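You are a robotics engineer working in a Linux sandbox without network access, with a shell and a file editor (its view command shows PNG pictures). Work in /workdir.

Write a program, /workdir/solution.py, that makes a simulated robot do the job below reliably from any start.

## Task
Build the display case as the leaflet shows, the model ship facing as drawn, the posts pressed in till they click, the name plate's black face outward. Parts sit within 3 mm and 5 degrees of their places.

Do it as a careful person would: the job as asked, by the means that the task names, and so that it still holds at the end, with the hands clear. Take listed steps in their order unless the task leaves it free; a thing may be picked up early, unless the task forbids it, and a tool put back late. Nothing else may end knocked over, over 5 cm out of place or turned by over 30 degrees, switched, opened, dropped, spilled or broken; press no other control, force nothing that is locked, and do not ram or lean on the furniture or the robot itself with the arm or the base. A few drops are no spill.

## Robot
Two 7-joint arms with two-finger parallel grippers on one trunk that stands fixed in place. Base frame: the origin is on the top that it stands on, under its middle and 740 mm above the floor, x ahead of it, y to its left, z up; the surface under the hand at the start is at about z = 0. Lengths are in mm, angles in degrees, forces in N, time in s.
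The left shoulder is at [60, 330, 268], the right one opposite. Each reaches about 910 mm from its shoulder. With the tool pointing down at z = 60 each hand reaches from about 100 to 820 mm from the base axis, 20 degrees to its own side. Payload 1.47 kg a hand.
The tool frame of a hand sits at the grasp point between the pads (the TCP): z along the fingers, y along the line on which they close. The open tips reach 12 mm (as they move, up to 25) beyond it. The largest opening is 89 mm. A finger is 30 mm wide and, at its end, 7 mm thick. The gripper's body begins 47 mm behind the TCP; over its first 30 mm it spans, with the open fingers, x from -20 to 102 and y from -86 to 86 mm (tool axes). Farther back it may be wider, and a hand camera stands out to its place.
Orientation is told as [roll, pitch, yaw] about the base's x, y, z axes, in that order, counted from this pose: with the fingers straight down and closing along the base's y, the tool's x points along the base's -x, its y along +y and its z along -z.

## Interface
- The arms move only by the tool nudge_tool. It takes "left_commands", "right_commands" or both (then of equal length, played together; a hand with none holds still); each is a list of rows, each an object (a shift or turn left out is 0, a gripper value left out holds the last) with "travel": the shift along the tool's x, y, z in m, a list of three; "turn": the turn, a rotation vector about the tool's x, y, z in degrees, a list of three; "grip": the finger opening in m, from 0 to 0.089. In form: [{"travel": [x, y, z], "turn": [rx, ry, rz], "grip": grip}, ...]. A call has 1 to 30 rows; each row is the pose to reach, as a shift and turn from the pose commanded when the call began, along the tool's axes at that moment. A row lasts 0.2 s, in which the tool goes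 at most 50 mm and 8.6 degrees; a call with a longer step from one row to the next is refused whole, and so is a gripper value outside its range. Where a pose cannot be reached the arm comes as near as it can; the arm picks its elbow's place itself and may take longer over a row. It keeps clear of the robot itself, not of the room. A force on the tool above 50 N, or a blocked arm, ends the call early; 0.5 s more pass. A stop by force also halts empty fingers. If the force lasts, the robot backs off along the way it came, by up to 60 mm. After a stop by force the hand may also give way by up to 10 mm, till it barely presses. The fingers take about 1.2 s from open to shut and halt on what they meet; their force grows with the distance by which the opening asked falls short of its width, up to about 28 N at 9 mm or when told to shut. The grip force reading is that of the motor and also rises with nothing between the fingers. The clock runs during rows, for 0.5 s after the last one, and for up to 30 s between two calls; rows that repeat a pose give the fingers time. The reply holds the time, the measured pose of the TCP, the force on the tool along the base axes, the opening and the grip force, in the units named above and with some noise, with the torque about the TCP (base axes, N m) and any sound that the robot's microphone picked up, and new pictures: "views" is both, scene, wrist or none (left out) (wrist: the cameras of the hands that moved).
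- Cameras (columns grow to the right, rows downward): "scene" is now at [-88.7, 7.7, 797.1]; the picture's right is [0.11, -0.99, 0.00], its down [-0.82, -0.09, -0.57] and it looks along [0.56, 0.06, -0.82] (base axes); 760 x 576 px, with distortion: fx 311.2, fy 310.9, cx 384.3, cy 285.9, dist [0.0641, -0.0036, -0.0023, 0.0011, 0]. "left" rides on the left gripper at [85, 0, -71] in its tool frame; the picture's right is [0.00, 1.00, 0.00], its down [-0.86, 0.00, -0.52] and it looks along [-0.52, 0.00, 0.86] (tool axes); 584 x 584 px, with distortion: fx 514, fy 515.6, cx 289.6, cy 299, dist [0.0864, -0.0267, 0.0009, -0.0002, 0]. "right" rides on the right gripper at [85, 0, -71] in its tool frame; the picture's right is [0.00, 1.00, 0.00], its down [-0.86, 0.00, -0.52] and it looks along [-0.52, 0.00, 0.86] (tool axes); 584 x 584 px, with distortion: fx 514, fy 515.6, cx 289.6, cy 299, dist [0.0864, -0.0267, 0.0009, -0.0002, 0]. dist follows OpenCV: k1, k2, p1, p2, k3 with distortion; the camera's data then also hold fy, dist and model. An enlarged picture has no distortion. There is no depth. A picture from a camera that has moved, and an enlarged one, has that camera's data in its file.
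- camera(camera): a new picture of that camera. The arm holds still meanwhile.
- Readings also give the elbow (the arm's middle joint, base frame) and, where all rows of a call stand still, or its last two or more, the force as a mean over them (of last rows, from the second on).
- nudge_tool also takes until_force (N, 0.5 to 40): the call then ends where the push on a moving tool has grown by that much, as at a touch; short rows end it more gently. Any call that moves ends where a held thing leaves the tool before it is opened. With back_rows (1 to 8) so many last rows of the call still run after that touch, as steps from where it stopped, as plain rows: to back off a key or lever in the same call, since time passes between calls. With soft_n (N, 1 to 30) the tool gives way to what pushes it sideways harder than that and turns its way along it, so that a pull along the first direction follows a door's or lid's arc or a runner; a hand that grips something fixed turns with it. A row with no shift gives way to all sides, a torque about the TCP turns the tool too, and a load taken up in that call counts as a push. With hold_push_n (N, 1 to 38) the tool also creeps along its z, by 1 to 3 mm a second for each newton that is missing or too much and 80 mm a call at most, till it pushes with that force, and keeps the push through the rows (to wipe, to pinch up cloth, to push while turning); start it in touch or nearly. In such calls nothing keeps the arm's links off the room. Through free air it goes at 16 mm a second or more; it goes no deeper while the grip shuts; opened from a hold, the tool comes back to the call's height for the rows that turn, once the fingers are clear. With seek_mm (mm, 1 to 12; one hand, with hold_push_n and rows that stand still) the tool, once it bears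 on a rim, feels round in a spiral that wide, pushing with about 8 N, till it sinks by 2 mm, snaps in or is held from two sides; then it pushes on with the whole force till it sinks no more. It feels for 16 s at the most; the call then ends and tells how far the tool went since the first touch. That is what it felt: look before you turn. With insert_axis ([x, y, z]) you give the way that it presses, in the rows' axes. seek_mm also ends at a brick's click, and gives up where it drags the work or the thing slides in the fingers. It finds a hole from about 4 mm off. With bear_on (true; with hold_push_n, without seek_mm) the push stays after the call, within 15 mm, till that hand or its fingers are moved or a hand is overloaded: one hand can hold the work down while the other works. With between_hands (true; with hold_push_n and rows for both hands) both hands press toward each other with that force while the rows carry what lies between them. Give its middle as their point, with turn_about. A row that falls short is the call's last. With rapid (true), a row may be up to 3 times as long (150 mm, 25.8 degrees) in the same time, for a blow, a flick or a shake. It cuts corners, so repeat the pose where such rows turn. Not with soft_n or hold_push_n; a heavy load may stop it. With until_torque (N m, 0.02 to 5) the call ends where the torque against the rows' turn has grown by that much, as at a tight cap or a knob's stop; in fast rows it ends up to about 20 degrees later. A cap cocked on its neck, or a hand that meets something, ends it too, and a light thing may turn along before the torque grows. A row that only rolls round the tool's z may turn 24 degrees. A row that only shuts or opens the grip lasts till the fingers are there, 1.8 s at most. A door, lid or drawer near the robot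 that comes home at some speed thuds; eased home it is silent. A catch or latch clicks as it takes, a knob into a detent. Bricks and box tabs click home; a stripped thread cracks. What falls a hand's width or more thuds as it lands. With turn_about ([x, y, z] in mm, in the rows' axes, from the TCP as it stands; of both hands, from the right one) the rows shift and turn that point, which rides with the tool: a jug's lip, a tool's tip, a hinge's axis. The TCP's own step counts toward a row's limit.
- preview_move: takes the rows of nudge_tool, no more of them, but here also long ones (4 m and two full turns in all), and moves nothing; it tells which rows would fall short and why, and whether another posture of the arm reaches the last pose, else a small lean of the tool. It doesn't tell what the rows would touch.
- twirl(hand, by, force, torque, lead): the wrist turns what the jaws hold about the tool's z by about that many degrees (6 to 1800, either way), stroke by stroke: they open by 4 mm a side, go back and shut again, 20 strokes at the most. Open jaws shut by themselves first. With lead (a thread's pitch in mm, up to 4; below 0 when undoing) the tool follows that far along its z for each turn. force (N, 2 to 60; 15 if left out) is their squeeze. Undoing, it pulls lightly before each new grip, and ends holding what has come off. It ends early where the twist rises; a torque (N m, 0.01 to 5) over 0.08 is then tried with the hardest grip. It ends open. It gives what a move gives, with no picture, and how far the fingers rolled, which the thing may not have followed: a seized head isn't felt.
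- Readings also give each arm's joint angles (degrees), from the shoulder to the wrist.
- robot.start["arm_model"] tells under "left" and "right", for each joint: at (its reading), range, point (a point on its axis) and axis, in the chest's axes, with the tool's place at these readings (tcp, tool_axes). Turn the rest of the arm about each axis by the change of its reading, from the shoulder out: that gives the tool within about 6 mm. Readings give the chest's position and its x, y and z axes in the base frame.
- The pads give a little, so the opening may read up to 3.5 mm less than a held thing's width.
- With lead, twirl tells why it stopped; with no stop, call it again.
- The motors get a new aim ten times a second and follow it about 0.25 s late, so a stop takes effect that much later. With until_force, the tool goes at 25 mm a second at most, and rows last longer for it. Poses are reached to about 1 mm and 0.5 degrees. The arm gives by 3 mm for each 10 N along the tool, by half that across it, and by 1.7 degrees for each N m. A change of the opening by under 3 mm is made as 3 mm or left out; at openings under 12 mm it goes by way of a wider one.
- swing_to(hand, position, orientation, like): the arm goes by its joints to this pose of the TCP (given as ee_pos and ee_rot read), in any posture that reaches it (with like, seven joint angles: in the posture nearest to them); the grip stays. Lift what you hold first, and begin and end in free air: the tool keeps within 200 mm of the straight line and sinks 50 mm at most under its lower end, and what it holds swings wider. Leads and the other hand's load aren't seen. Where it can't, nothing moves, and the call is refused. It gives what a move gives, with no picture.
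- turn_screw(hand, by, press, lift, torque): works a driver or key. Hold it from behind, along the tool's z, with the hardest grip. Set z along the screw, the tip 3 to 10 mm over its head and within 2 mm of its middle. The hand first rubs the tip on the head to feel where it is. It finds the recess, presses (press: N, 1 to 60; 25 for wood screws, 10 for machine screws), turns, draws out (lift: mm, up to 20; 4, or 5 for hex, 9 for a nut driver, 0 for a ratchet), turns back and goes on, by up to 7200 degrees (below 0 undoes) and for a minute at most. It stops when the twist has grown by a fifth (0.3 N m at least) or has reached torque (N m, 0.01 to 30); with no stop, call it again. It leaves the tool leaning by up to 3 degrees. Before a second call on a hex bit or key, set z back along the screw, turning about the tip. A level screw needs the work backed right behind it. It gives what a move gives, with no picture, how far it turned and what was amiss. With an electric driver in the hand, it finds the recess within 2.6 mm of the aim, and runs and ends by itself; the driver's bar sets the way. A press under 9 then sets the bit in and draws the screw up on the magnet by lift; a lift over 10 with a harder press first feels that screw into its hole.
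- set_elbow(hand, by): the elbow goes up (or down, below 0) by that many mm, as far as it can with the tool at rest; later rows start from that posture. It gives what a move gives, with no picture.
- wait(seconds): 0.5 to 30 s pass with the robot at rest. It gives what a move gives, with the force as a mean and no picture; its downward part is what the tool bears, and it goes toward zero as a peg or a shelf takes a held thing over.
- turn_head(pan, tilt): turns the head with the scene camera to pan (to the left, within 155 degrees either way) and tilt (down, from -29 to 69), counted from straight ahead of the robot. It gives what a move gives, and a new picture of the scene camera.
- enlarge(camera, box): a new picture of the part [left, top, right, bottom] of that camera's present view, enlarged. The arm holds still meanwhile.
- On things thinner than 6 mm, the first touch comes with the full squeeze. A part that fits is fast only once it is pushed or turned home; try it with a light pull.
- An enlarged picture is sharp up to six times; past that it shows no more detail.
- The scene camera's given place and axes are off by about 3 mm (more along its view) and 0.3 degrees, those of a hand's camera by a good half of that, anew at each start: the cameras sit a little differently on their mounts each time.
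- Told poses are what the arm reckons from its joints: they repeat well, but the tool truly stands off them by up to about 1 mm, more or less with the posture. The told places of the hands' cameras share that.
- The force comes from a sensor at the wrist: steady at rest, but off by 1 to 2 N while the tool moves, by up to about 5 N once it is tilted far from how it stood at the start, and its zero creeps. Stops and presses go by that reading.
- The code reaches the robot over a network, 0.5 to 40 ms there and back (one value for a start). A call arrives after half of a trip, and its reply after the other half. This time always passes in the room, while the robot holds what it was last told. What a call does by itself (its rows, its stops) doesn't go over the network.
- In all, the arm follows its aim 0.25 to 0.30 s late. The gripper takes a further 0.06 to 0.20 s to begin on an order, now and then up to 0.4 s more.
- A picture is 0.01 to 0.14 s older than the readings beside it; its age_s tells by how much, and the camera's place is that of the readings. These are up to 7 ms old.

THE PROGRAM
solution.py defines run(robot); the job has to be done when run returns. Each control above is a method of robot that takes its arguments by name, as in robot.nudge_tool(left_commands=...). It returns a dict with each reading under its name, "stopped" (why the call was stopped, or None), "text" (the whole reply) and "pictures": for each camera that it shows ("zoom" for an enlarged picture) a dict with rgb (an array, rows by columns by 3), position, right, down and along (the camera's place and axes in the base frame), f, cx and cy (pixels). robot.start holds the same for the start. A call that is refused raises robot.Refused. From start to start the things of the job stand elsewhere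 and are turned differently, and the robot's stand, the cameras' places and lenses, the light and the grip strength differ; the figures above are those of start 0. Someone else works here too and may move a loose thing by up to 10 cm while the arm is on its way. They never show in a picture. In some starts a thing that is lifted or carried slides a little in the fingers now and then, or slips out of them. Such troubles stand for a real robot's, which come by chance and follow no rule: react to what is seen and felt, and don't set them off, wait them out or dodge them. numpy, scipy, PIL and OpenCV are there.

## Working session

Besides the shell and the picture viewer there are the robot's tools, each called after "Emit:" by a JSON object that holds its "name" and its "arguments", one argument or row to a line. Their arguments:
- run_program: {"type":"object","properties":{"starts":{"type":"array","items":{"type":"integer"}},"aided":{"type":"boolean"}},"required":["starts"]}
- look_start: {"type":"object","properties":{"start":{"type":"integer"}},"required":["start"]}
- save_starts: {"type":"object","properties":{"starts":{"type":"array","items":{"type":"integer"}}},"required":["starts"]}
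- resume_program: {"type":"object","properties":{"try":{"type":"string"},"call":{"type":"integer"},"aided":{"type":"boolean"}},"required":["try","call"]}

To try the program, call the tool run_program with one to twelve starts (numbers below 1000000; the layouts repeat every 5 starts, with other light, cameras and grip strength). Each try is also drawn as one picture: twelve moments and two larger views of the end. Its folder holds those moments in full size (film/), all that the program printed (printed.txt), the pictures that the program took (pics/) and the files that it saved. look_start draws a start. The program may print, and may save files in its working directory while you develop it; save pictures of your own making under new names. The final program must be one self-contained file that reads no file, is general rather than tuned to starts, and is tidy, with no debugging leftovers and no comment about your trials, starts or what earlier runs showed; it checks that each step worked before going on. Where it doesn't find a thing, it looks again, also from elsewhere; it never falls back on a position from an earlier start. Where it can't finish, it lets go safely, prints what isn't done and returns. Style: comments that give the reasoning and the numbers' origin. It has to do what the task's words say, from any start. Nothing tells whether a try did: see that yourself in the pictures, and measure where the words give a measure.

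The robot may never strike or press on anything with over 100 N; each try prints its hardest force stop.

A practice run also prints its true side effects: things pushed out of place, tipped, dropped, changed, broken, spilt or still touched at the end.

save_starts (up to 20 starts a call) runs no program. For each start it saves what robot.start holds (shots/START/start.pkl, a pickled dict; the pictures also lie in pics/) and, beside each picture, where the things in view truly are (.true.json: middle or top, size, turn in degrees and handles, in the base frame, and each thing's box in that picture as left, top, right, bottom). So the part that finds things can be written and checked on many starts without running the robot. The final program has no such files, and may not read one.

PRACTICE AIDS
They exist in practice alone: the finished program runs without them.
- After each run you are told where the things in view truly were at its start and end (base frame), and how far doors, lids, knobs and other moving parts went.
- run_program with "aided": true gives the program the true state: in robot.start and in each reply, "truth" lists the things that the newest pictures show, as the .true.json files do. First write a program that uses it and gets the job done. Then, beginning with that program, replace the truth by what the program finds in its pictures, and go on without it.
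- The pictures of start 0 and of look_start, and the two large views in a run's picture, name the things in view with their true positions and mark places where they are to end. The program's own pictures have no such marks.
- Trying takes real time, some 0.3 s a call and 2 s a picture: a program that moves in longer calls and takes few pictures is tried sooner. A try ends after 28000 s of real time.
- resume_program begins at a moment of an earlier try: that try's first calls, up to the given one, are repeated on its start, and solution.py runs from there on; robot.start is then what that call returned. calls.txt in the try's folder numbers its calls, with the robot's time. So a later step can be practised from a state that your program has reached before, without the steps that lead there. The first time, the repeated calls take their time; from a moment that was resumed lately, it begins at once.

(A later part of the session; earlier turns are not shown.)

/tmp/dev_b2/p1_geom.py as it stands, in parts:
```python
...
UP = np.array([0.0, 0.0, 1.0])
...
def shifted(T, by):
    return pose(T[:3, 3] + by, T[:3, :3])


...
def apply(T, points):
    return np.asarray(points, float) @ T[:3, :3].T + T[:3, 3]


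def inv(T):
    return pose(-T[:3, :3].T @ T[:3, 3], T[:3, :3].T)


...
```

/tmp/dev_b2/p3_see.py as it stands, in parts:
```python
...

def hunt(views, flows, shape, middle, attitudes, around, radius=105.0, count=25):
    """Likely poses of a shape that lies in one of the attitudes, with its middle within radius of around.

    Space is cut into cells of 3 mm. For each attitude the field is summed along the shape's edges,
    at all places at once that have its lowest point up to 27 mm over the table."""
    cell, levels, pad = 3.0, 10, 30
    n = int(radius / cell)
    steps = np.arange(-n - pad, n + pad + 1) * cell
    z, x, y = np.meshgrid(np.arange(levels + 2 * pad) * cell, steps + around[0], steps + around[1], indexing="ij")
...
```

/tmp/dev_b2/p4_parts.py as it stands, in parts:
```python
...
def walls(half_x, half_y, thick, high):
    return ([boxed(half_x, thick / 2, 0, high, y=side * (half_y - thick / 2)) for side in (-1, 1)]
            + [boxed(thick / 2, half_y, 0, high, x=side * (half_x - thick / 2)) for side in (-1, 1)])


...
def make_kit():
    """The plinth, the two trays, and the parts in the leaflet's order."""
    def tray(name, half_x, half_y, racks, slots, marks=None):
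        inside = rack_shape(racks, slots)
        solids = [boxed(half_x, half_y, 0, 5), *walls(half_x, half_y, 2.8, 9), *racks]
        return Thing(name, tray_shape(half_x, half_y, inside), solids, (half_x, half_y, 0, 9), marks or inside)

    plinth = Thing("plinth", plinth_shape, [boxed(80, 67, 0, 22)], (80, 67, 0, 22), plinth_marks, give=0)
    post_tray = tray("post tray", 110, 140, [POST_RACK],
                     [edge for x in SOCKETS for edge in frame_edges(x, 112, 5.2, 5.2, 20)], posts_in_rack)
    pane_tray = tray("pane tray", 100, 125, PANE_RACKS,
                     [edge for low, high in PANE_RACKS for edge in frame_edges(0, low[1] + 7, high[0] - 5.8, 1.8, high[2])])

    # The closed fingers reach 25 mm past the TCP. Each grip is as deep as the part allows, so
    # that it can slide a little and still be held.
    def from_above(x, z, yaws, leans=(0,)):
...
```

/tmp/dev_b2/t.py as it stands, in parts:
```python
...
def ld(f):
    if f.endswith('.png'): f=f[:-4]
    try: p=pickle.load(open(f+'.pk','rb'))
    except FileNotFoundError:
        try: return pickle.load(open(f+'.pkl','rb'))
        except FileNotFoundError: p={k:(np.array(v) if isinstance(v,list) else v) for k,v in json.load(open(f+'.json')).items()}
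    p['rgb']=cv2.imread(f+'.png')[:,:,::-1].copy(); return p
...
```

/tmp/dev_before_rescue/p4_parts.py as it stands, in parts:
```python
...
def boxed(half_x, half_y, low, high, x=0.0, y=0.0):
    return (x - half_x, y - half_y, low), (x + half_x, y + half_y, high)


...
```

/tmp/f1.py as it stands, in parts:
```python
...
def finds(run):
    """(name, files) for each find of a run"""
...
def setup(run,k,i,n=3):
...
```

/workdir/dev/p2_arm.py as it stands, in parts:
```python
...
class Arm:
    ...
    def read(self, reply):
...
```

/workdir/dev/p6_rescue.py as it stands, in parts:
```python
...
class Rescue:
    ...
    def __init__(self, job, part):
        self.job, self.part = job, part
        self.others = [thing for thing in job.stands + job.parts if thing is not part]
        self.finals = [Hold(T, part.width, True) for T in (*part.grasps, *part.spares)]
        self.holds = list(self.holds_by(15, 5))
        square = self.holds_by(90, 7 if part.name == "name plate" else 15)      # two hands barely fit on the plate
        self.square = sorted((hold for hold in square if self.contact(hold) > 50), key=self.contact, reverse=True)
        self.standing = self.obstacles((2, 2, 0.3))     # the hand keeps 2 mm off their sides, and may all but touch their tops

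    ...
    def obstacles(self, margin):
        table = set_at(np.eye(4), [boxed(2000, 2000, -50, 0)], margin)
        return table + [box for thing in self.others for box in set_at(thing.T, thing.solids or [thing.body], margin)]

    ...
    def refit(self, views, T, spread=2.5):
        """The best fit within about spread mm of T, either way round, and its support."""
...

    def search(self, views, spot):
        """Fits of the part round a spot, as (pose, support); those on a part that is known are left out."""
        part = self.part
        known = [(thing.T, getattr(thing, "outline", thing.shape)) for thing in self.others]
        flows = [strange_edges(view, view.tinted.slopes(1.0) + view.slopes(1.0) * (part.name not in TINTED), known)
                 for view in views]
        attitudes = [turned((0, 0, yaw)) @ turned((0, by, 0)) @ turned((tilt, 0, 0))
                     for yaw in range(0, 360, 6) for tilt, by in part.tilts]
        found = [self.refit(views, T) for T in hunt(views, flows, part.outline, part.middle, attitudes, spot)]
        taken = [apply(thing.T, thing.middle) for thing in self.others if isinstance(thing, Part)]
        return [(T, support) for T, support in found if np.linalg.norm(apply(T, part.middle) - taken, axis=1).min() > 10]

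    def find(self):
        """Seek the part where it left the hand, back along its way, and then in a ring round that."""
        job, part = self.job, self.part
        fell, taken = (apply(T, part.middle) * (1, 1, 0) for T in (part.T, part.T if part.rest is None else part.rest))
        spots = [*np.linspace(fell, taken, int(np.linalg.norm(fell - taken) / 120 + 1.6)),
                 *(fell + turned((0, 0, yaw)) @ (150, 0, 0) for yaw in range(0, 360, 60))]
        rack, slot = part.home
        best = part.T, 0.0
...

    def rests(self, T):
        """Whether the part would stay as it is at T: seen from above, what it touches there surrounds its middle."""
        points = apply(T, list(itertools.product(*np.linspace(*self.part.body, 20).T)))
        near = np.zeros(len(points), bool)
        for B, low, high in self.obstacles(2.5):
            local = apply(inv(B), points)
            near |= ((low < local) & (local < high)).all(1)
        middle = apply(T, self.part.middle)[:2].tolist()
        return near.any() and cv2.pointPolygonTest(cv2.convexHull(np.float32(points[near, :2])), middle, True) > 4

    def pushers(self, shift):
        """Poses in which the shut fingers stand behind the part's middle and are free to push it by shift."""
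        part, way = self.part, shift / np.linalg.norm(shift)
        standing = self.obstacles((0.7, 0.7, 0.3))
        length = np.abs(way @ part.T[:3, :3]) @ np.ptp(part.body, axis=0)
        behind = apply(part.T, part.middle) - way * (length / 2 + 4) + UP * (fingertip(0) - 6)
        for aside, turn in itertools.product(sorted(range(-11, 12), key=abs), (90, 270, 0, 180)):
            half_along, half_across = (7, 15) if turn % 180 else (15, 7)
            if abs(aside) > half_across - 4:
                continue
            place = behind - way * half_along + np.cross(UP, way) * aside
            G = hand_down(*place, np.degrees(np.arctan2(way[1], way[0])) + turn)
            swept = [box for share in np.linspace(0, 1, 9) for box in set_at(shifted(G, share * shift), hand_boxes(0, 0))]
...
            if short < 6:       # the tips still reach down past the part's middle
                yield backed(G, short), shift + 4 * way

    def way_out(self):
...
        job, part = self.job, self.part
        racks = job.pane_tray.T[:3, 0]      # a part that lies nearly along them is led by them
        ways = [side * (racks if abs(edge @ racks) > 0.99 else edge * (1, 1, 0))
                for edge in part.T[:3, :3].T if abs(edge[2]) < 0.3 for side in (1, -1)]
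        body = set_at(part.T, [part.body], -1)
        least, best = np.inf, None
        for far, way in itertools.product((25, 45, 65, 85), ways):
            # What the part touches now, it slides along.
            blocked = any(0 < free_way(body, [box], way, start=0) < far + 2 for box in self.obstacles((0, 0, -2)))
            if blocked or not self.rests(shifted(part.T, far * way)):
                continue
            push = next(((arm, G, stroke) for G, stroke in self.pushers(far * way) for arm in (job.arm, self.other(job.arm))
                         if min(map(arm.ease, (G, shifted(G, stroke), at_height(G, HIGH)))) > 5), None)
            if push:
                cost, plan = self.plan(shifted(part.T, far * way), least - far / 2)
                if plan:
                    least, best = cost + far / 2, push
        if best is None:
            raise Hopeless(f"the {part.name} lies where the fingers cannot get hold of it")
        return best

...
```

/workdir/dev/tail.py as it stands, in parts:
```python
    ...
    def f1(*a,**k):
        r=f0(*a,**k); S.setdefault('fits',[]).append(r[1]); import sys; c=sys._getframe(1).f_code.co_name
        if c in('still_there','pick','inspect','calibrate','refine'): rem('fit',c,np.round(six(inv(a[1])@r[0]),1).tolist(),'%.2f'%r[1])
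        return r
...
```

View /tmp/a.png

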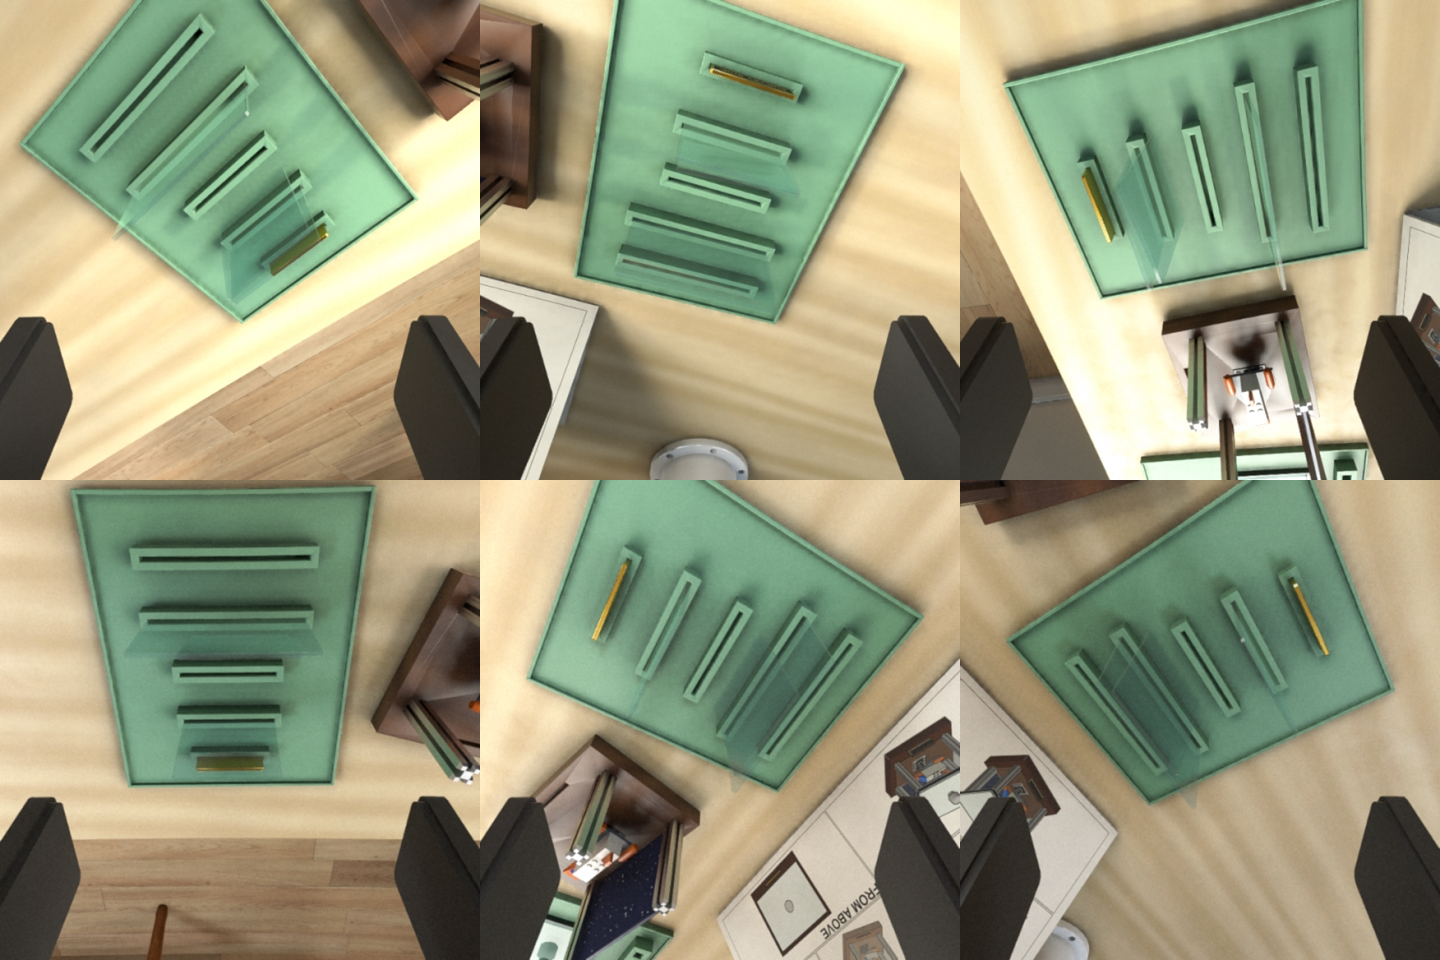

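```bash
cd /workdir; python3 - <<'E'
def sub(f,a,b):
    s=open(f).read(); assert s.count(a)==1,(f,a,s.count(a)); open(f,'w').write(s.replace(a,b))
f='dev/p4_parts.py'
sub(f,"""        solids = [boxed(half_x, half_y, 0, 5), *walls(half_x, half_y, 2.8, 9), *racks]
""","""        solids = [boxed(half_x, half_y, -20, 5), *walls(half_x, half_y, 2.8, 9), *((low - 25 * UP, high) for low, high in racks)]
""")
sub(f,"[boxed(80, 67, 0, 22)], (80, 67, 0, 22), plinth_marks","[boxed(80, 67, -20, 22)], (80, 67, 0, 22), plinth_marks")
f='dev/p6_rescue.py'
s=open(f).read()
a=s.index("    def rests(self, T):"); b=s.index("    def pushers(self")
s=s[:a]+s[b:]
a=s.index("    def search(self, views")
s=s[:a]+'''    def footing(self, T, slack):
        """How far, seen from above, the part's middle lies within what it touches at T, which may be slack mm off.

        Below 0 it would fall over; a pose that is sunk in something has no footing at all."""
        points = apply(T, self.points)
        depth = np.full(len(points), -np.inf)
        for B, low, high in self.obstacles(0):
            local = apply(inv(B), points)
            depth = np.maximum(depth, np.minimum(local - low, high - local).min(1))
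        if depth.max() < -slack or np.mean(depth > slack + 1.5) > 0.03:
            return -np.inf
        touched = cv2.convexHull(np.float32(points[depth > -slack, :2]))
        return cv2.pointPolygonTest(touched, apply(T, self.part.middle)[:2].tolist(), True)

'''+s[a:]
open(f,'w').write(s)
sub(f,"if blocked or not self.rests(shifted(part.T, far * way)):","if blocked or self.footing(shifted(part.T, far * way), 2.5) < 4:")
sub(f,"""        self.standing = self.obstacles(""","""        steps = (np.linspace(low, high, int((high - low) / 4) + 2) for low, high in zip(*part.body))
        self.points = np.array(list(itertools.product(*steps)))
        self.standing = self.obstacles(""")
sub(f,"""        found = [self.refit(views, T) for T in hunt(views, flows, part.outline, part.middle, attitudes, spot)]
        taken = [apply(thing.T, thing.middle) for thing in self.others if isinstance(thing, Part)]
        return [(T, support) for T, support in found if np.linalg.norm(apply(T, part.middle) - taken, axis=1).min() > 10]
""","""        taken = [apply(thing.T, thing.middle) for thing in self.others if isinstance(thing, Part)]

        def possible(T, slack):
            apart = np.linalg.norm(apply(T, part.middle) - taken, axis=1).min() > 7
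            return apart and (not part.across or self.footing(T, slack) > -slack)     # ship and lid are no boxes

        rough = (T for T in hunt(views, flows, part.outline, part.middle, attitudes, spot) if possible(T, 5))
        found = [self.refit(views, T) for T in itertools.islice(rough, 14)]
        return [(T, support) for T, support in found if possible(T, 3)]
""")
sub(f,"""as (pose, support); those on a part that is known are left out.""","""as (pose, support); none is on a known part or where nothing can lie.""")
sub('dev/p3_see.py',"radius=105.0, count=25):","radius=105.0, count=120):")
E
cat /tmp/r1.py | head -30; cat > /tmp/f2.py <<'E'
__name__='x'; exec(open('/tmp/f1.py').read())
k=int(sys.argv[1]); cases=[]
for run in sorted(d.split('/')[-1] for d in glob.glob('/workdir/runs/02[125]_*')):
    prev=None
    for j,(name,fs) in enumerate(finds(run)):
        if name!=prev and len(fs)>=3: cases.append((run,j,name))
        prev=name
for run,j,name in cases[k::2]:
    p=ld(finds(run)[j][1][0]); W=p['world']
    idx=[int(n[len(name):])-3 for n in W if re.fullmatch(re.escape(name)+r'\d+',n)]
    i=min(idx,key=lambda i:-W[name+str(i+3)][2,3]*(np.linalg.norm(W[name+str(i+3)][:2,3]-W['plinth0'][:2,3])>90))
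    R,vs,spot,tr,fs=setup(run,j,i); t0=time.time(); F=sorted(R.search(vs,spot),key=lambda f:-f[1])
    err=lambda T: min(np.linalg.norm(apply(T,R.part.middle)-c) for c,_ in tr) if tr else -1
    print(run,name,[t for t in tr if len(tr)<2 or t[1]>3][:1],' '.join('%.2f/%.0f'%(s,err(T)) for T,s in F[:4]),'%.0fs'%(time.time()-t0),flush=True)
E
for k in 0 1; do OMP_NUM_THREADS=1 python3 /tmp/f2.py $k > /tmp/f2_$k.txt 2>&1 & done; sleep 500; cat /tmp/f2_?.txt | sort
```

```text
exec(open('/workdir/dev/t.py').read())
class Rb: start=pickle.load(open('/workdir/shots/0/start.pkl','rb'))
def setup(o):
    global B
    B=Builder(Rb); pv_=[wv(f) for f in o[-1]]; load(pv_[0][0]); part=B.parts[o[2]]
    part.holder=None; part.local=pv_[0][0]['world'][part.name+str(o[2]+3)]
    # parts dropped earlier in this experiment lie at unknown places
    B.parts=[p for p in B.parts if p is part or (p.name=='lid') or abs(p.T[2,3]-8)<2]
    B.arm=B.arms[0 if (o[2]<5 or o[2]==9 or o[0][-1] in '16') else 1]
    R=Rescue(B,part); views=[v for p,v in pv_]
    for v in views: v.blockers=v.blockers+[box for thing in R.others for box in set_at(thing.T, thing.solids, -1)]
    return R,part,views
if __name__=='__main__':
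  for o in drops(sys.argv[1]):
    lt=lost_truth(o)
    if not lt or lt[0]['centre'][2]<0 or len(o[-1])<3: continue
    t,at=lt; t0=time.time(); R,part,views=setup(o); t1=time.time()
    F=sorted(R.search(views,at*(1,1,0)),key=lambda f:-f[1])
    zc={'ship':(0,0,30),'lid':(0,0,15)}.get(part.name,part.middle)
    err=lambda T: apply(T,zc)-t['centre']; tl=lambda T: np.degrees(np.arccos(np.clip(T[2,2],-1,1)))
    g=[f for f in F if np.linalg.norm(err(f[0]))<6]; b=[f for f in F if np.linalg.norm(err(f[0]))>=6]
    sh=lambda l: '%.2f %s t%.0f'%(l[0][1],np.round(err(l[0][0]),1),tl(l[0][0])) if l else '-'
    hm=''
    if part.home[0]:
        H=part.home[0].T@part.home[1]; T,s=R.refit(views,H,1.0); hm='home %.2f %.1f %.1f'%(s,*gap(T,H))
    pickle.dump(g[:1],open('/tmp/G_%s_%d.pk'%(o[0],o[2]),'wb'))
    print(o[0][9:],o[2],o[1],'tilt',t['tilt'],'%.0f+%.0fs'%(t1-t0,time.time()-t1),'| good',sh(g),'| far',sh(b),'|',hm,flush=True)
021_start0 name plate [((511.0, -243.0, 7.0), 90)] 0.88/1 0.86/1 0.84/1 0.82/1 25s
021_start0 narrow pane [((578.0, -210.0, 10.0), 100)] 0.77/1 0.77/1 0.32/80 0.29/71 26s
021_start0 post [((390.0, 263.0, 23.0), 90)] 0.71/1 0.39/4 0.37/5 0.21/62 32s
021_start0 ship [((537.0, 230.0, 36.0), 51)] 0.54/7 0.51/7 0.51/7 0.45/7 19s
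021_start3 name plate [((548.0, -210.0, 12.0), 118)] 0.83/1 0.83/1 0.83/1 0.80/1 41s
021_start3 narrow pane [((491.0, -211.0, 59.0), 11)] 0.29/89 0.28/86 0.27/90 0.26/86 40s
021_start3 post [((349.0, 390.0, 7.0), 90)] 0.65/1 0.31/59 0.29/54 0.28/57 45s
021_start3 ship [((545.0, 262.0, 35.0), 0)] 0.85/6 0.82/6 0.82/6 0.81/6 17s
022_start1 narrow pane [((262.0, 3.0, 29.0), 60)] 0.75/1 0.59/3 0.48/3 0.41/30 38s
022_start1 star backdrop [((211.0, 35.0, 60.0), 30)] 0.86/2 0.82/2 0.81/2 0.61/7 41s
022_start1 wide pane [((189.0, 36.0, 23.0), 90)] 0.74/2 0.74/2 0.73/2 0.26/36 39s
022_start2 narrow pane [((403.0, -105.0, 50.0), 10)] 0.45/1 0.37/86 0.27/84 0.12/37 36s
022_start2 star backdrop [((350.0, -103.0, 53.0), 0)] 0.29/47 0.29/76 0.22/91 0.16/42 37s
022_start4 narrow pane [((465.0, -219.0, 60.0), 28)] 0.50/1 0.20/44 0.20/74 0.20/46 39s
022_start4 post [((334.0, -15.0, 29.0), 90)] 0.17/101 0.15/98 0.13/38 0.11/41 28s
022_start4 star backdrop [((391.0, -222.0, 49.0), 15)] 0.74/1 0.34/9 0.29/19 0.24/31 28s
022_start5 name plate [((585.0, -209.0, 7.0), 116)] 0.88/1 0.16/62 0.12/79 0.03/12 26s
022_start5 narrow pane [((474.0, -217.0, 48.0), 19)] 0.74/1 0.45/20 0.27/84 0.27/85 27s
022_start5 star backdrop [((293.0, -223.0, 7.0), 97)] 0.80/0 0.80/0 0.80/0 0.48/19 39s
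022_start5 wide pane [((397.0, -216.0, 66.0), 0)] 0.19/108 0.16/50 0.14/104 0.08/66 28s
025_start1 name plate [((329.0, -40.0, 27.0), 0)] 0.68/1 0.61/5 0.57/8 0.49/2 25s
025_start1 narrow pane [((259.0, -2.0, 29.0), 60)] 0.74/1 0.73/1 0.65/2 0.41/30 27s
025_start1 star backdrop [((210.0, 34.0, 60.0), 30)] 0.77/2 0.77/2 0.67/6 0.58/14 27s
025_start1 wide pane [((286.0, 11.0, 23.0), 90)] 0.86/1 0.86/1 0.35/11 0.32/12 27s
025_start2 name plate [((499.0, -103.0, 27.0), 0)] 0.61/2 0.57/3 0.55/5 0.52/4 29s
025_start2 narrow pane [((401.0, -92.0, 49.0), 12)] 0.25/85 0.12/41 25s
025_start2 star backdrop [((350.0, -102.0, 53.0), 0)] 0.27/74 0.21/91 0.19/56 0.14/40 26s
025_start2 wide pane [((387.0, -102.0, 53.0), 0)] 0.10/61 25s
025_start4 star backdrop [((389.0, -230.0, 49.0), 16)] 0.69/1 0.37/4 0.28/21 0.27/25 32s
025_start5 narrow pane [((480.0, -215.0, 50.0), 8)] 0.57/2 0.28/85 0.24/84 0.24/84 30s
025_start5 star backdrop [((364.0, -217.0, 66.0), 0)] 0.72/0 0.32/72 0.31/68 0.28/73 30s
```

```bash
cd /workdir; wc -l dev/p*.py; cat dev/mk; ls runs | tail -20
```

```text
  132 dev/p1_geom.py
  242 dev/p2_arm.py
  374 dev/p3_see.py
  240 dev/p4_parts.py
  433 dev/p5_job.py
  421 dev/p6_rescue.py
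 1842 total
#!/bin/bash
# dev/mk [final]
cd /workdir/dev
if [ "$1" = final ]; then cat p0_doc.py p1_geom.py p2_arm.py p3_see.py p4_parts.py p5_job.py p6_rescue.py > ../solution.py
else cat p1_geom.py p2_arm.py p3_see.py p4_parts.py p5_job.py p6_rescue.py log.py tail.py > ../solution.py; fi
cd ..; python3 -c "import solution"; python3 -m pyflakes solution.py 2>/dev/null; rm -rf __pycache__
017_start4
017_start5
017_start6
017_start7
018_start0
019_start0
020_start0
020_start3
021_start0
021_start3
022_start1
022_start2
022_start4
022_start5
023_start2
024_start2
025_start1
025_start2
025_start4
025_start5
```

```bash
cd /workdir; cat dev/p6_rescue.py
```

```text
# ---------------------------------------------------------------- a part that has fallen

MEETING = np.array([500.0, 0, 380])     # where a part changes hands: in easy reach of both, and over the leaflet
TINTED = ("narrow pane", "wide pane", "name plate")     # these are told from the racks' edges by their tint alone


@dataclasses.dataclass(eq=False)
class Hold:
    """A way of holding a part."""
    T: np.ndarray           # the tool's pose in the part's frame
    width: float
    final: bool = False     # the part can be seated like this
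    play: float = 14.0      # of the open fingers; a fallen part is found to about 2 mm

    @property
    def opening(self):
        return min(self.width + self.play, 89)

    def boxes(self, T, margin=0.0):
        """What the hand takes up when the part is at T."""
        return set_at(T @ self.T, hand_boxes(self.width, self.opening), margin)


class Rescue:
    """Finds a fallen part, takes it up as it lies, and passes it on till a hand has it as its seat needs."""

    def __init__(self, job, part):
        self.job, self.part = job, part
        self.others = [thing for thing in job.stands + job.parts if thing is not part]
        self.finals = [Hold(T, part.width, True) for T in (*part.grasps, *part.spares)]
        self.holds = list(self.holds_by(15, 5))
        square = self.holds_by(90, 7 if part.name == "name plate" else 15)      # two hands barely fit on the plate
        self.square = sorted((hold for hold in square if self.contact(hold) > 50), key=self.contact, reverse=True)
        steps = (np.linspace(low, high, int((high - low) / 4) + 2) for low, high in zip(*part.body))
        self.points = np.array(list(itertools.product(*steps)))
        self.standing = self.obstacles((2, 2, 0.3))     # the hand keeps 2 mm off their sides, and may all but touch their tops

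    def run(self):
        job, part = self.job, self.part
        for _ in range(10):
            if not job.held:
                self.find()
                if not part.lost:
                    return
                plan = self.plan(part.T)[1]
                if plan:
                    self.take_up(*plan)
                else:
                    self.shove(*self.way_out())
                continue
            route = self.route(job.arm, self.hold)
            if route is None:
                raise Hopeless(f"the {part.name} cannot be turned into a grip for its seat")
            if not route:
                part.seat, part.lost = self.seat_for(job.arm, self.hold), False
                return job.swing(job.arm, outlook(job.seated(part), job.plinth.T[:3, 3], HIGH))
            self.pass_on(route[0])
        raise Mishap(f"the {part.name} does not get into a grip for its seat")

    def other(self, arm):
        return self.job.arms[arm is self.job.arms[0]]

    def obstacles(self, margin):
        table = set_at(np.eye(4), [boxed(2000, 2000, -50, 0)], margin)
        return table + [box for thing in self.others for box in set_at(thing.T, thing.solids or [thing.body], margin)]

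    # -- finding it

    def look(self, arm):
        view = arm.look()
        view.blockers += [box for thing in self.others for box in set_at(thing.T, thing.solids, -1)]
        return view

    def look_round(self, spot):
        """Pictures of a spot from three sides, as far apart as the arm can reach."""
        arm, views = self.job.arm, []
        hands = [outlook(hand_down(0, 0, 0, yaw), spot, 260) for yaw in range(0, 360, 40)]
        hands = sorted((T for T in hands if arm.ease(T) > 5), key=lambda T: arm.posture(T)[6])
        for T in max(itertools.combinations(hands, 3), default=hands,
                     key=lambda trio: np.prod([gap(*pair)[1] for pair in itertools.combinations(trio, 2)])):
            with contextlib.suppress(Mishap):
                self.job.swing(arm, T)
                views.append(self.look(arm))
        return views

    def refit(self, views, T, spread=2.5):
        """The best fit within about spread mm of T, either way round, and its support."""
        part, found = self.part, []
        for axis in (None, *part.flips):
            start = T if axis is None else part.flipped(T, axis)
            seen = views if part.solids else [view.tinted for view in views]
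            fitted, support = hone(seen, start, part.outline, part.middle, np.r_[[spread] * 3, part.blur])
            if not part.solids:
                support = (support + glassiness(seen, fitted, part.outline, part.middle)) / 2
            label = np.sign(sum(label_shows(view, fitted) for view in views)) if part.name == "name plate" else 0
            found.append((support + 0.2 * label + 0.02 * (axis is None), fitted, support))
        return max(found, key=lambda f: f[0])[1:]

    def footing(self, T, slack):
        """How far, seen from above, the part's middle lies within what it touches at T, which may be slack mm off.

        Below 0 it would fall over; a pose that is sunk in something has no footing at all."""
        points = apply(T, self.points)
        depth = np.full(len(points), -np.inf)
        for B, low, high in self.obstacles(0):
            local = apply(inv(B), points)
            depth = np.maximum(depth, np.minimum(local - low, high - local).min(1))
        if depth.max() < -slack or np.mean(depth > slack + 1.5) > 0.03:
            return -np.inf
        touched = cv2.convexHull(np.float32(points[depth > -slack, :2]))
        return cv2.pointPolygonTest(touched, apply(T, self.part.middle)[:2].tolist(), True)

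    def search(self, views, spot):
        """Fits of the part round a spot, as (pose, support); none is on a known part or where nothing can lie."""
        part = self.part
        known = [(thing.T, getattr(thing, "outline", thing.shape)) for thing in self.others]
        flows = [strange_edges(view, view.tinted.slopes(1.0) + view.slopes(1.0) * (part.name not in TINTED), known)
                 for view in views]
        attitudes = [turned((0, 0, yaw)) @ turned((0, by, 0)) @ turned((tilt, 0, 0))
                     for yaw in range(0, 360, 6) for tilt, by in part.tilts]
        taken = [apply(thing.T, thing.middle) for thing in self.others if isinstance(thing, Part)]

        def possible(T, slack):
            apart = np.linalg.norm(apply(T, part.middle) - taken, axis=1).min() > 7
            return apart and (not part.across or self.footing(T, slack) > -slack)     # ship and lid are no boxes

        rough = (T for T in hunt(views, flows, part.outline, part.middle, attitudes, spot) if possible(T, 5))
        found = [self.refit(views, T) for T in itertools.islice(rough, 14)]
        return [(T, support) for T, support in found if possible(T, 3)]

    def find(self):
        """Seek the part where it left the hand, back along its way, and then in a ring round that."""
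        job, part = self.job, self.part
        fell, taken = (apply(T, part.middle) * (1, 1, 0) for T in (part.T, part.T if part.rest is None else part.rest))
        spots = [*np.linspace(fell, taken, int(np.linalg.norm(fell - taken) / 120 + 1.6)),
                 *(fell + turned((0, 0, yaw)) @ (150, 0, 0) for yaw in range(0, 360, 60))]
        rack, slot = part.home
        best = part.T, 0.0
        job.arm.grip(89)
        for spot in spots:
            views = self.look_round(spot)
            if len(views) < 2:
                continue
            found = self.search(views, spot)
            if rack and np.linalg.norm((rack.T @ slot)[:3, 3] - spot) < 110:
                # Often it drops back into its rack, where much of it is hidden; at first that counts in favour.
                T, support = self.refit(views, rack.T @ slot, spread=1.0)
                far, angle = gap(T @ pose(part.middle), rack.T @ slot @ pose(part.middle))
                if far < 4 and angle < 10 and support + 0.15 * (not part.tried) >= max([SURE, *(f[1] for f in found)]):
                    part.holder, part.local, part.lost = rack, slot, False
                    part.tried.append(part.T @ part.grasps[0])
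                    return
            T, support = max(found, key=lambda f: f[1], default=best)
            if support > DOUBTFUL:      # pictures that have it in their middle confirm it or not
                best = max(best, self.refit(views + self.look_round(apply(T, part.middle)), T), key=lambda f: f[1])
            if best[1] > 0.6:
                break
        if best[1] < DOUBTFUL:
            raise Hopeless(f"the {part.name} is not to be found")
        part.local = self.levelled(best[0])

    def levelled(self, T):
        """A lying part that seems to slope by under 3 mm along an axis lies level there; pictures tell no finer."""
        part, up = self.part, T[2, :3]
        size = np.ptp(part.body, axis=0)
        if abs(up[2]) > 0.7:
            return T
        axes = Rotation.align_vectors([up], [up * ((np.abs(up) * size > 3) | (size < 10))])[0].as_matrix()
        return T @ pose(part.middle, axes) @ pose(-part.middle)

    # -- ways to hold it

    def holds_by(self, degrees, step):
        """Holds that close along the part's axes, coming in every so many degrees and every step mm."""
        part = self.part
        size = np.ptp(part.body, axis=0)
        for axis, angle in itertools.product(part.across, range(0, 360, degrees)):
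            y = np.eye(3)[axis]
            z = turned(y * angle) @ np.eye(3)[axis - 1]
            x = np.cross(y, z)
            half = np.abs(x) @ size / 2
            count = (half + 10) // step
            for aside in np.arange(-count, count + 1) * step:
                # The tips go 8 mm past the middle of what lies ahead, and 30 mm deep at most.
                ahead = part.middle + np.clip(aside, 1 - half, half - 1) * x
                enter, leave = np.sort((part.body - ahead) / (z + 1e-9), axis=0)
                tips = min((enter.max() + leave.min()) / 2 + 8, enter.max() + 30)
                T = pose(part.middle + aside * x + (tips - fingertip(size[axis])) * z, np.column_stack([x, y, z]))
                room = free_way(Hold(T, size[axis] + 1).boxes(np.eye(4)), [(np.eye(4), *part.body)], z)
                for roll in (0, 180):
                    yield Hold(backed(T, max(3 - room, 0)) @ upright(0, 0, 0, roll), size[axis])

    def contact(self, hold):
        """The area (mm2) in which a pad meets the part; its outermost 2 mm at each side do not count."""
        x, z = np.meshgrid(np.arange(-12.75, 13, 0.5), fingertip(hold.width) - np.arange(0.25, 25, 0.5))
        points = apply(hold.T, np.stack([x, 0 * x, z], -1))
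        return ((points > self.part.body[0]) & (points < self.part.body[1])).all(-1).sum() / 4

    @property
    def hold(self):
        """How the part is held now."""
        T = inv(self.part.local)
        return Hold(T, self.job.arm.pinch, any(far < 15 and angle < 8 for far, angle in (gap(T, f.T) for f in self.finals)))

    def seat_for(self, arm, hold):
        """The seat that the arm reaches best with this hold, or None."""
        def ease(seat):
            plinth = self.job.plinth.T
            T = plinth @ seat @ hold.T
            return min(map(arm.ease, (T, outlook(T, plinth[:3, 3], 225), outlook(T, plinth[:3, 3], HIGH))))

        seat = max(self.part.seats, key=ease)
        return seat if ease(seat) > 5 else None

    def meeting(self, giver, held, taken):
        """The part's pose for a change of hands, each coming from its own side; None if they would touch."""
        ours, theirs = held.boxes(np.eye(4), 2), taken.boxes(np.eye(4), 2)
        if free_way(ours, theirs, held.T[:3, 2]) < 0 or free_way(theirs, ours, taken.T[:3, 2]) < 0:
            return None
        axes = Rotation.align_vectors([(0, giver.sign, 0)], [(taken.T - held.T)[:3, 2]])[0].as_matrix()
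        poses = [pose(MEETING, turned((0, roll, 0)) @ axes) @ pose(-self.part.middle) for roll in range(5, 360, 30)]

        def ease(T):
            if lean_of(T @ held.T) > 91:
                return -1
            return min(giver.ease(T @ held.T), *(self.other(giver).ease(backed(T @ taken.T, by)) for by in (0, 80)))

        T = max(poses, key=ease)
        return T if ease(T) > 8 else None

    @functools.cache
    def relay(self, arm, hold, count):
        """So many holds by which the hands can take over in turn till one can seat the part, or None."""
        if count == 0:
            return [] if hold.final and self.seat_for(arm, hold) is not None else None
        for taken in self.finals if count == 1 else self.square:
            rest = self.relay(self.other(arm), taken, count - 1)
            if rest is not None and self.meeting(arm, hold, taken) is not None:
                return [taken, *rest]
        return None

    def route(self, arm, hold, most=3):
        """The shortest relay of at most so many changes of hands, or None."""
        relays = (self.relay(arm, hold, count) for count in range(most + 1))
        return next((relay for relay in relays if relay is not None), None)

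    def grabs(self, T):
        """Ways to take the part as it lies at T, as (cost, hold, the tool's poses)."""
        for hold in self.finals + self.holds:
            G = T @ hold.T
            if lean_of(G) < 65:
                short = max(-free_way(hold.boxes(T), self.standing, G[:3, 2]), 0)
                hold = Hold(backed(hold.T, short), hold.width, hold.final)
                area = 400 - 40 * short if hold.final else self.contact(hold)
                if area > 18:
                    yield 3000 / area, hold, [T @ hold.T]

    def scoops(self, T):
        """The like for a pane that lies flat: a finger goes under a raised edge and tips it up about the far one."""
        part = self.part
        for square, lean, depth in itertools.product(self.square, (60, 50, 40), (16, 10, 6)):
            G, z = T @ square.T, square.T[:3, 2]
            if square.width > 5 or not 60 < lean_of(G) < 105:
                continue
            length = np.abs(z) @ np.ptp(part.body, axis=0)
            near = square.T[:3, 3] + z * ((part.middle - square.T[:3, 3]) @ z - length / 2)
            hold = Hold(pose(near + z * (depth - fingertip(square.width)), square.T[:3, :3]), square.width, play=24)
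            near, far = apply(T, [near, near + z * length])
            turn = G[:3, 0] * np.sign(G[2, 1]) * (lean_of(G) - lean)
            arc = [far + turned(turn * share) @ (near - far) for share in np.linspace(0, 1, 12)]
            G = pose(far, turned(turn)) @ pose(-far) @ T @ hold.T
            G = shifted(G, G[:3, 1] * np.sign(G[2, 1]) * (hold.play / 2 - min(depth / 5, 2.5)))     # the edge just off the lower pad
            path = [shifted(G, edge - arc[-1]) for edge in arc]
            hand = set_at(path[0], hand_boxes(hold.opening, hold.opening))
            if free_way(hand, self.standing + [(T, *part.body)], G[:3, 2]) > 0:
                yield 400 - 4 * lean + 20000 / self.contact(hold), hold, path      # a steep pad would push it away

    def plan(self, T, least=np.inf):
        """The best way to take the part up at T, if one costs less than least, with its cost before it.

        A way is the arm, the hold, the tool's poses, and whether the other hand will be needed."""
        job, part, options = self.job, self.part, []
        for cost, hold, path in (*self.grabs(T), *self.scoops(T)):
            # The camera and the wrist are best kept over the trays or the plinth: the leaflet stands
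            # somewhere beyond them, and within 330 mm of the base the robot's own body is near.
            ends = apply(path[0], [(100, 0, -80), (0, 0, -200)])[:, :2]
            out = np.linalg.norm(ends[:, None] - [thing.T[:2, 3] for thing in job.stands], axis=2).min(1)
            inward = np.maximum(330 - np.linalg.norm(ends, axis=1), 0)
            tried = sum(far < 12 and angle < 20 for far, angle in (gap(path[0], G) for G in part.tried))
            cost += lean_of(path[0]) + (out / 10 + inward).sum() + 60 * tried
            options += [(cost + 20 * (arm is not job.arm), arm, hold, path) for arm in job.arms
                        if np.linalg.norm(ends - self.other(arm).shoulder[:2], axis=1).min() > 260]
        best = None
        for cost, arm, hold, path in sorted(options, key=lambda option: option[0]):
            poses = path[0], path[-1], at_height(path[-1], HIGH), at_height(backed(path[0], 60), HIGH)
            if cost < least and all(arm.ease(G) > 5 for G in poses):
                route = self.route(arm, hold, int(min((least - cost) / 40, 3)))
                if route is not None:
                    least, best = cost + 40 * len(route), (arm, hold, path, bool(route))
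        return least, best

    def pushers(self, shift):
        """Poses in which the shut fingers stand behind the part's middle and are free to push it by shift."""
        part, way = self.part, shift / np.linalg.norm(shift)
        standing = self.obstacles((0.7, 0.7, 0.3))
        length = np.abs(way @ part.T[:3, :3]) @ np.ptp(part.body, axis=0)
        behind = apply(part.T, part.middle) - way * (length / 2 + 4) + UP * (fingertip(0) - 6)
        for aside, turn in itertools.product(sorted(range(-11, 12), key=abs), (90, 270, 0, 180)):
            half_along, half_across = (7, 15) if turn % 180 else (15, 7)
            if abs(aside) > half_across - 4:
                continue
            place = behind - way * half_along + np.cross(UP, way) * aside
            G = hand_down(*place, np.degrees(np.arctan2(way[1], way[0])) + turn)
            swept = [box for share in np.linspace(0, 1, 9) for box in set_at(shifted(G, share * shift), hand_boxes(0, 0))]
            short = max(-free_way(swept, standing, -UP), 0)
            if short < 6:       # the tips still reach down past the part's middle
                yield backed(G, short), shift + 4 * way

    def way_out(self):
        """The arm, its pose and its stroke for a short push after which the part can be taken well."""
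        job, part = self.job, self.part
        racks = job.pane_tray.T[:3, 0]      # a part that lies nearly along them is led by them
        ways = [side * (racks if abs(edge @ racks) > 0.99 else edge * (1, 1, 0))
                for edge in part.T[:3, :3].T if abs(edge[2]) < 0.3 for side in (1, -1)]
        body = set_at(part.T, [part.body], -1)
        least, best = np.inf, None
        for far, way in itertools.product((25, 45, 65, 85), ways):
            # What the part touches now, it slides along.
            blocked = any(0 < free_way(body, [box], way, start=0) < far + 2 for box in self.obstacles((0, 0, -2)))
            if blocked or self.footing(shifted(part.T, far * way), 2.5) < 4:
                continue
            push = next(((arm, G, stroke) for G, stroke in self.pushers(far * way) for arm in (job.arm, self.other(job.arm))
                         if min(map(arm.ease, (G, shifted(G, stroke), at_height(G, HIGH)))) > 5), None)
            if push:
                cost, plan = self.plan(shifted(part.T, far * way), least - far / 2)
                if plan:
                    least, best = cost + far / 2, push
        if best is None:
            raise Hopeless(f"the {part.name} lies where the fingers cannot get hold of it")
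        return best

    # -- handling it

    def approach(self, arm, G):
        """Come down to 60 mm before G, and then along the fingers to 5 mm before it, feeling the way."""
        self.job.swing(arm, at_height(backed(G, 60), HIGH))
        if arm.touch(backed(G, 60), 6, step=10) or arm.touch(backed(G, 5), 6):
            raise Mishap(f"the hand met something on the way to the {self.part.name}")

    def take_up(self, arm, hold, path, both):
        job, part, G = self.job, self.part, path[0]
        if both and not self.other(arm).calibrated:
            job.take_turn(self.other(arm))
        job.take_turn(arm)
        part.tried.append(G)
        arm.grip(hold.opening)
        self.approach(arm, G)
        # A flat part offers 3 mm to take it by. Then the fingertips feel for what it lies on, and
        # rise from there by as much as they will swing forward in closing.
        swing = fingertip(hold.width) - fingertip(hold.opening)
        feel = not hold.final and self.contact(hold) < 150
        if arm.touch(backed(G, -swing - 2 if feel else 0), 4, step=1.5):
            arm.line(backed(arm.aim, swing + 0.4))
        if path[1:] and arm.rows(path[1:], until_force=8):
            raise Mishap(f"the {part.name} is caught")
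        job.close_on(part, arm, path[-1], hold.T, hold.width)
        arm.line(shifted(arm.aim, 30 * UP), step=8)
        arm.line(at_height(arm.aim, HIGH), step=25)

    def shove(self, arm, G, stroke):
        """Push a part that is hemmed in to where it can be taken. The fingertips first feel for the ground."""
        self.job.take_turn(arm)
        arm.grip(0)
        self.approach(arm, G)
        if arm.touch(backed(G, -1.5), 4, step=1.5):
            arm.line(backed(arm.aim, 1.0))
        arm.touch(shifted(arm.aim, stroke), 6, step=4)
        self.part.local = shifted(self.part.T, stroke)
        arm.line(shifted(arm.aim, -3 * stroke / np.linalg.norm(stroke)))
        arm.line(backed(arm.aim, 80), step=15)

    def pass_on(self, taken):
        """The other hand looks at the part and takes it over, unless it is not held as was thought."""
        job, part = self.job, self.part
        giver, taker, held = job.arm, self.other(job.arm), self.hold
        T = self.meeting(giver, held, taken)
        job.swing(giver, T @ held.T)
        taker.grip(89)
        views = []
        # Turned for the grasp, the camera sees a pane edge-on; a quarter turn shows it a face.
        hands = [backed(T @ taken.T, 80) @ upright(0, 0, 0, roll) for roll in (-90, 0, 90)]
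        try:
            for hand in sorted((H for H in hands if taker.ease(H) > 3), key=lambda H: taker.posture(H)[6]):
                job.swing(taker, hand)
                views.append(self.look(taker))
                views[-1].blockers += set_at(giver.T, hand_boxes(held.width, held.width))
            T, support = max((self.refit(views, part.T, spread) for spread in (1.5, 6)), key=lambda f: f[1])
            if support > DOUBTFUL:
                part.local = inv(giver.T) @ T
            if self.meeting(giver, self.hold, taken) is None or gap(held.T, self.hold.T)[1] > 20:
                return job.park(taker)
            G = part.T @ taken.T
            taker.grip(taken.opening)
            job.swing(taker, backed(G, 80))
            if taker.touch(G, 6) and gap(taker.T, G)[0] > 3:
                raise Mishap(f"the {taker.side} hand met something on the way to the {part.name}")
            job.close_on(part, taker, G, taken.T, taken.width)
        except Mishap:
            job.withdraw(taker, taken.opening)
            raise
        job.withdraw(giver, held.opening)


def run(robot):
    job = Builder(robot)
    try:
        job.build()
    except (Mishap, robot.Refused) as mishap:
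        print("Stopped:", mishap)
        job.give_up()
        print("Not done:", ", ".join(part.name for part in job.parts if not (part.placed and part.down)))
```

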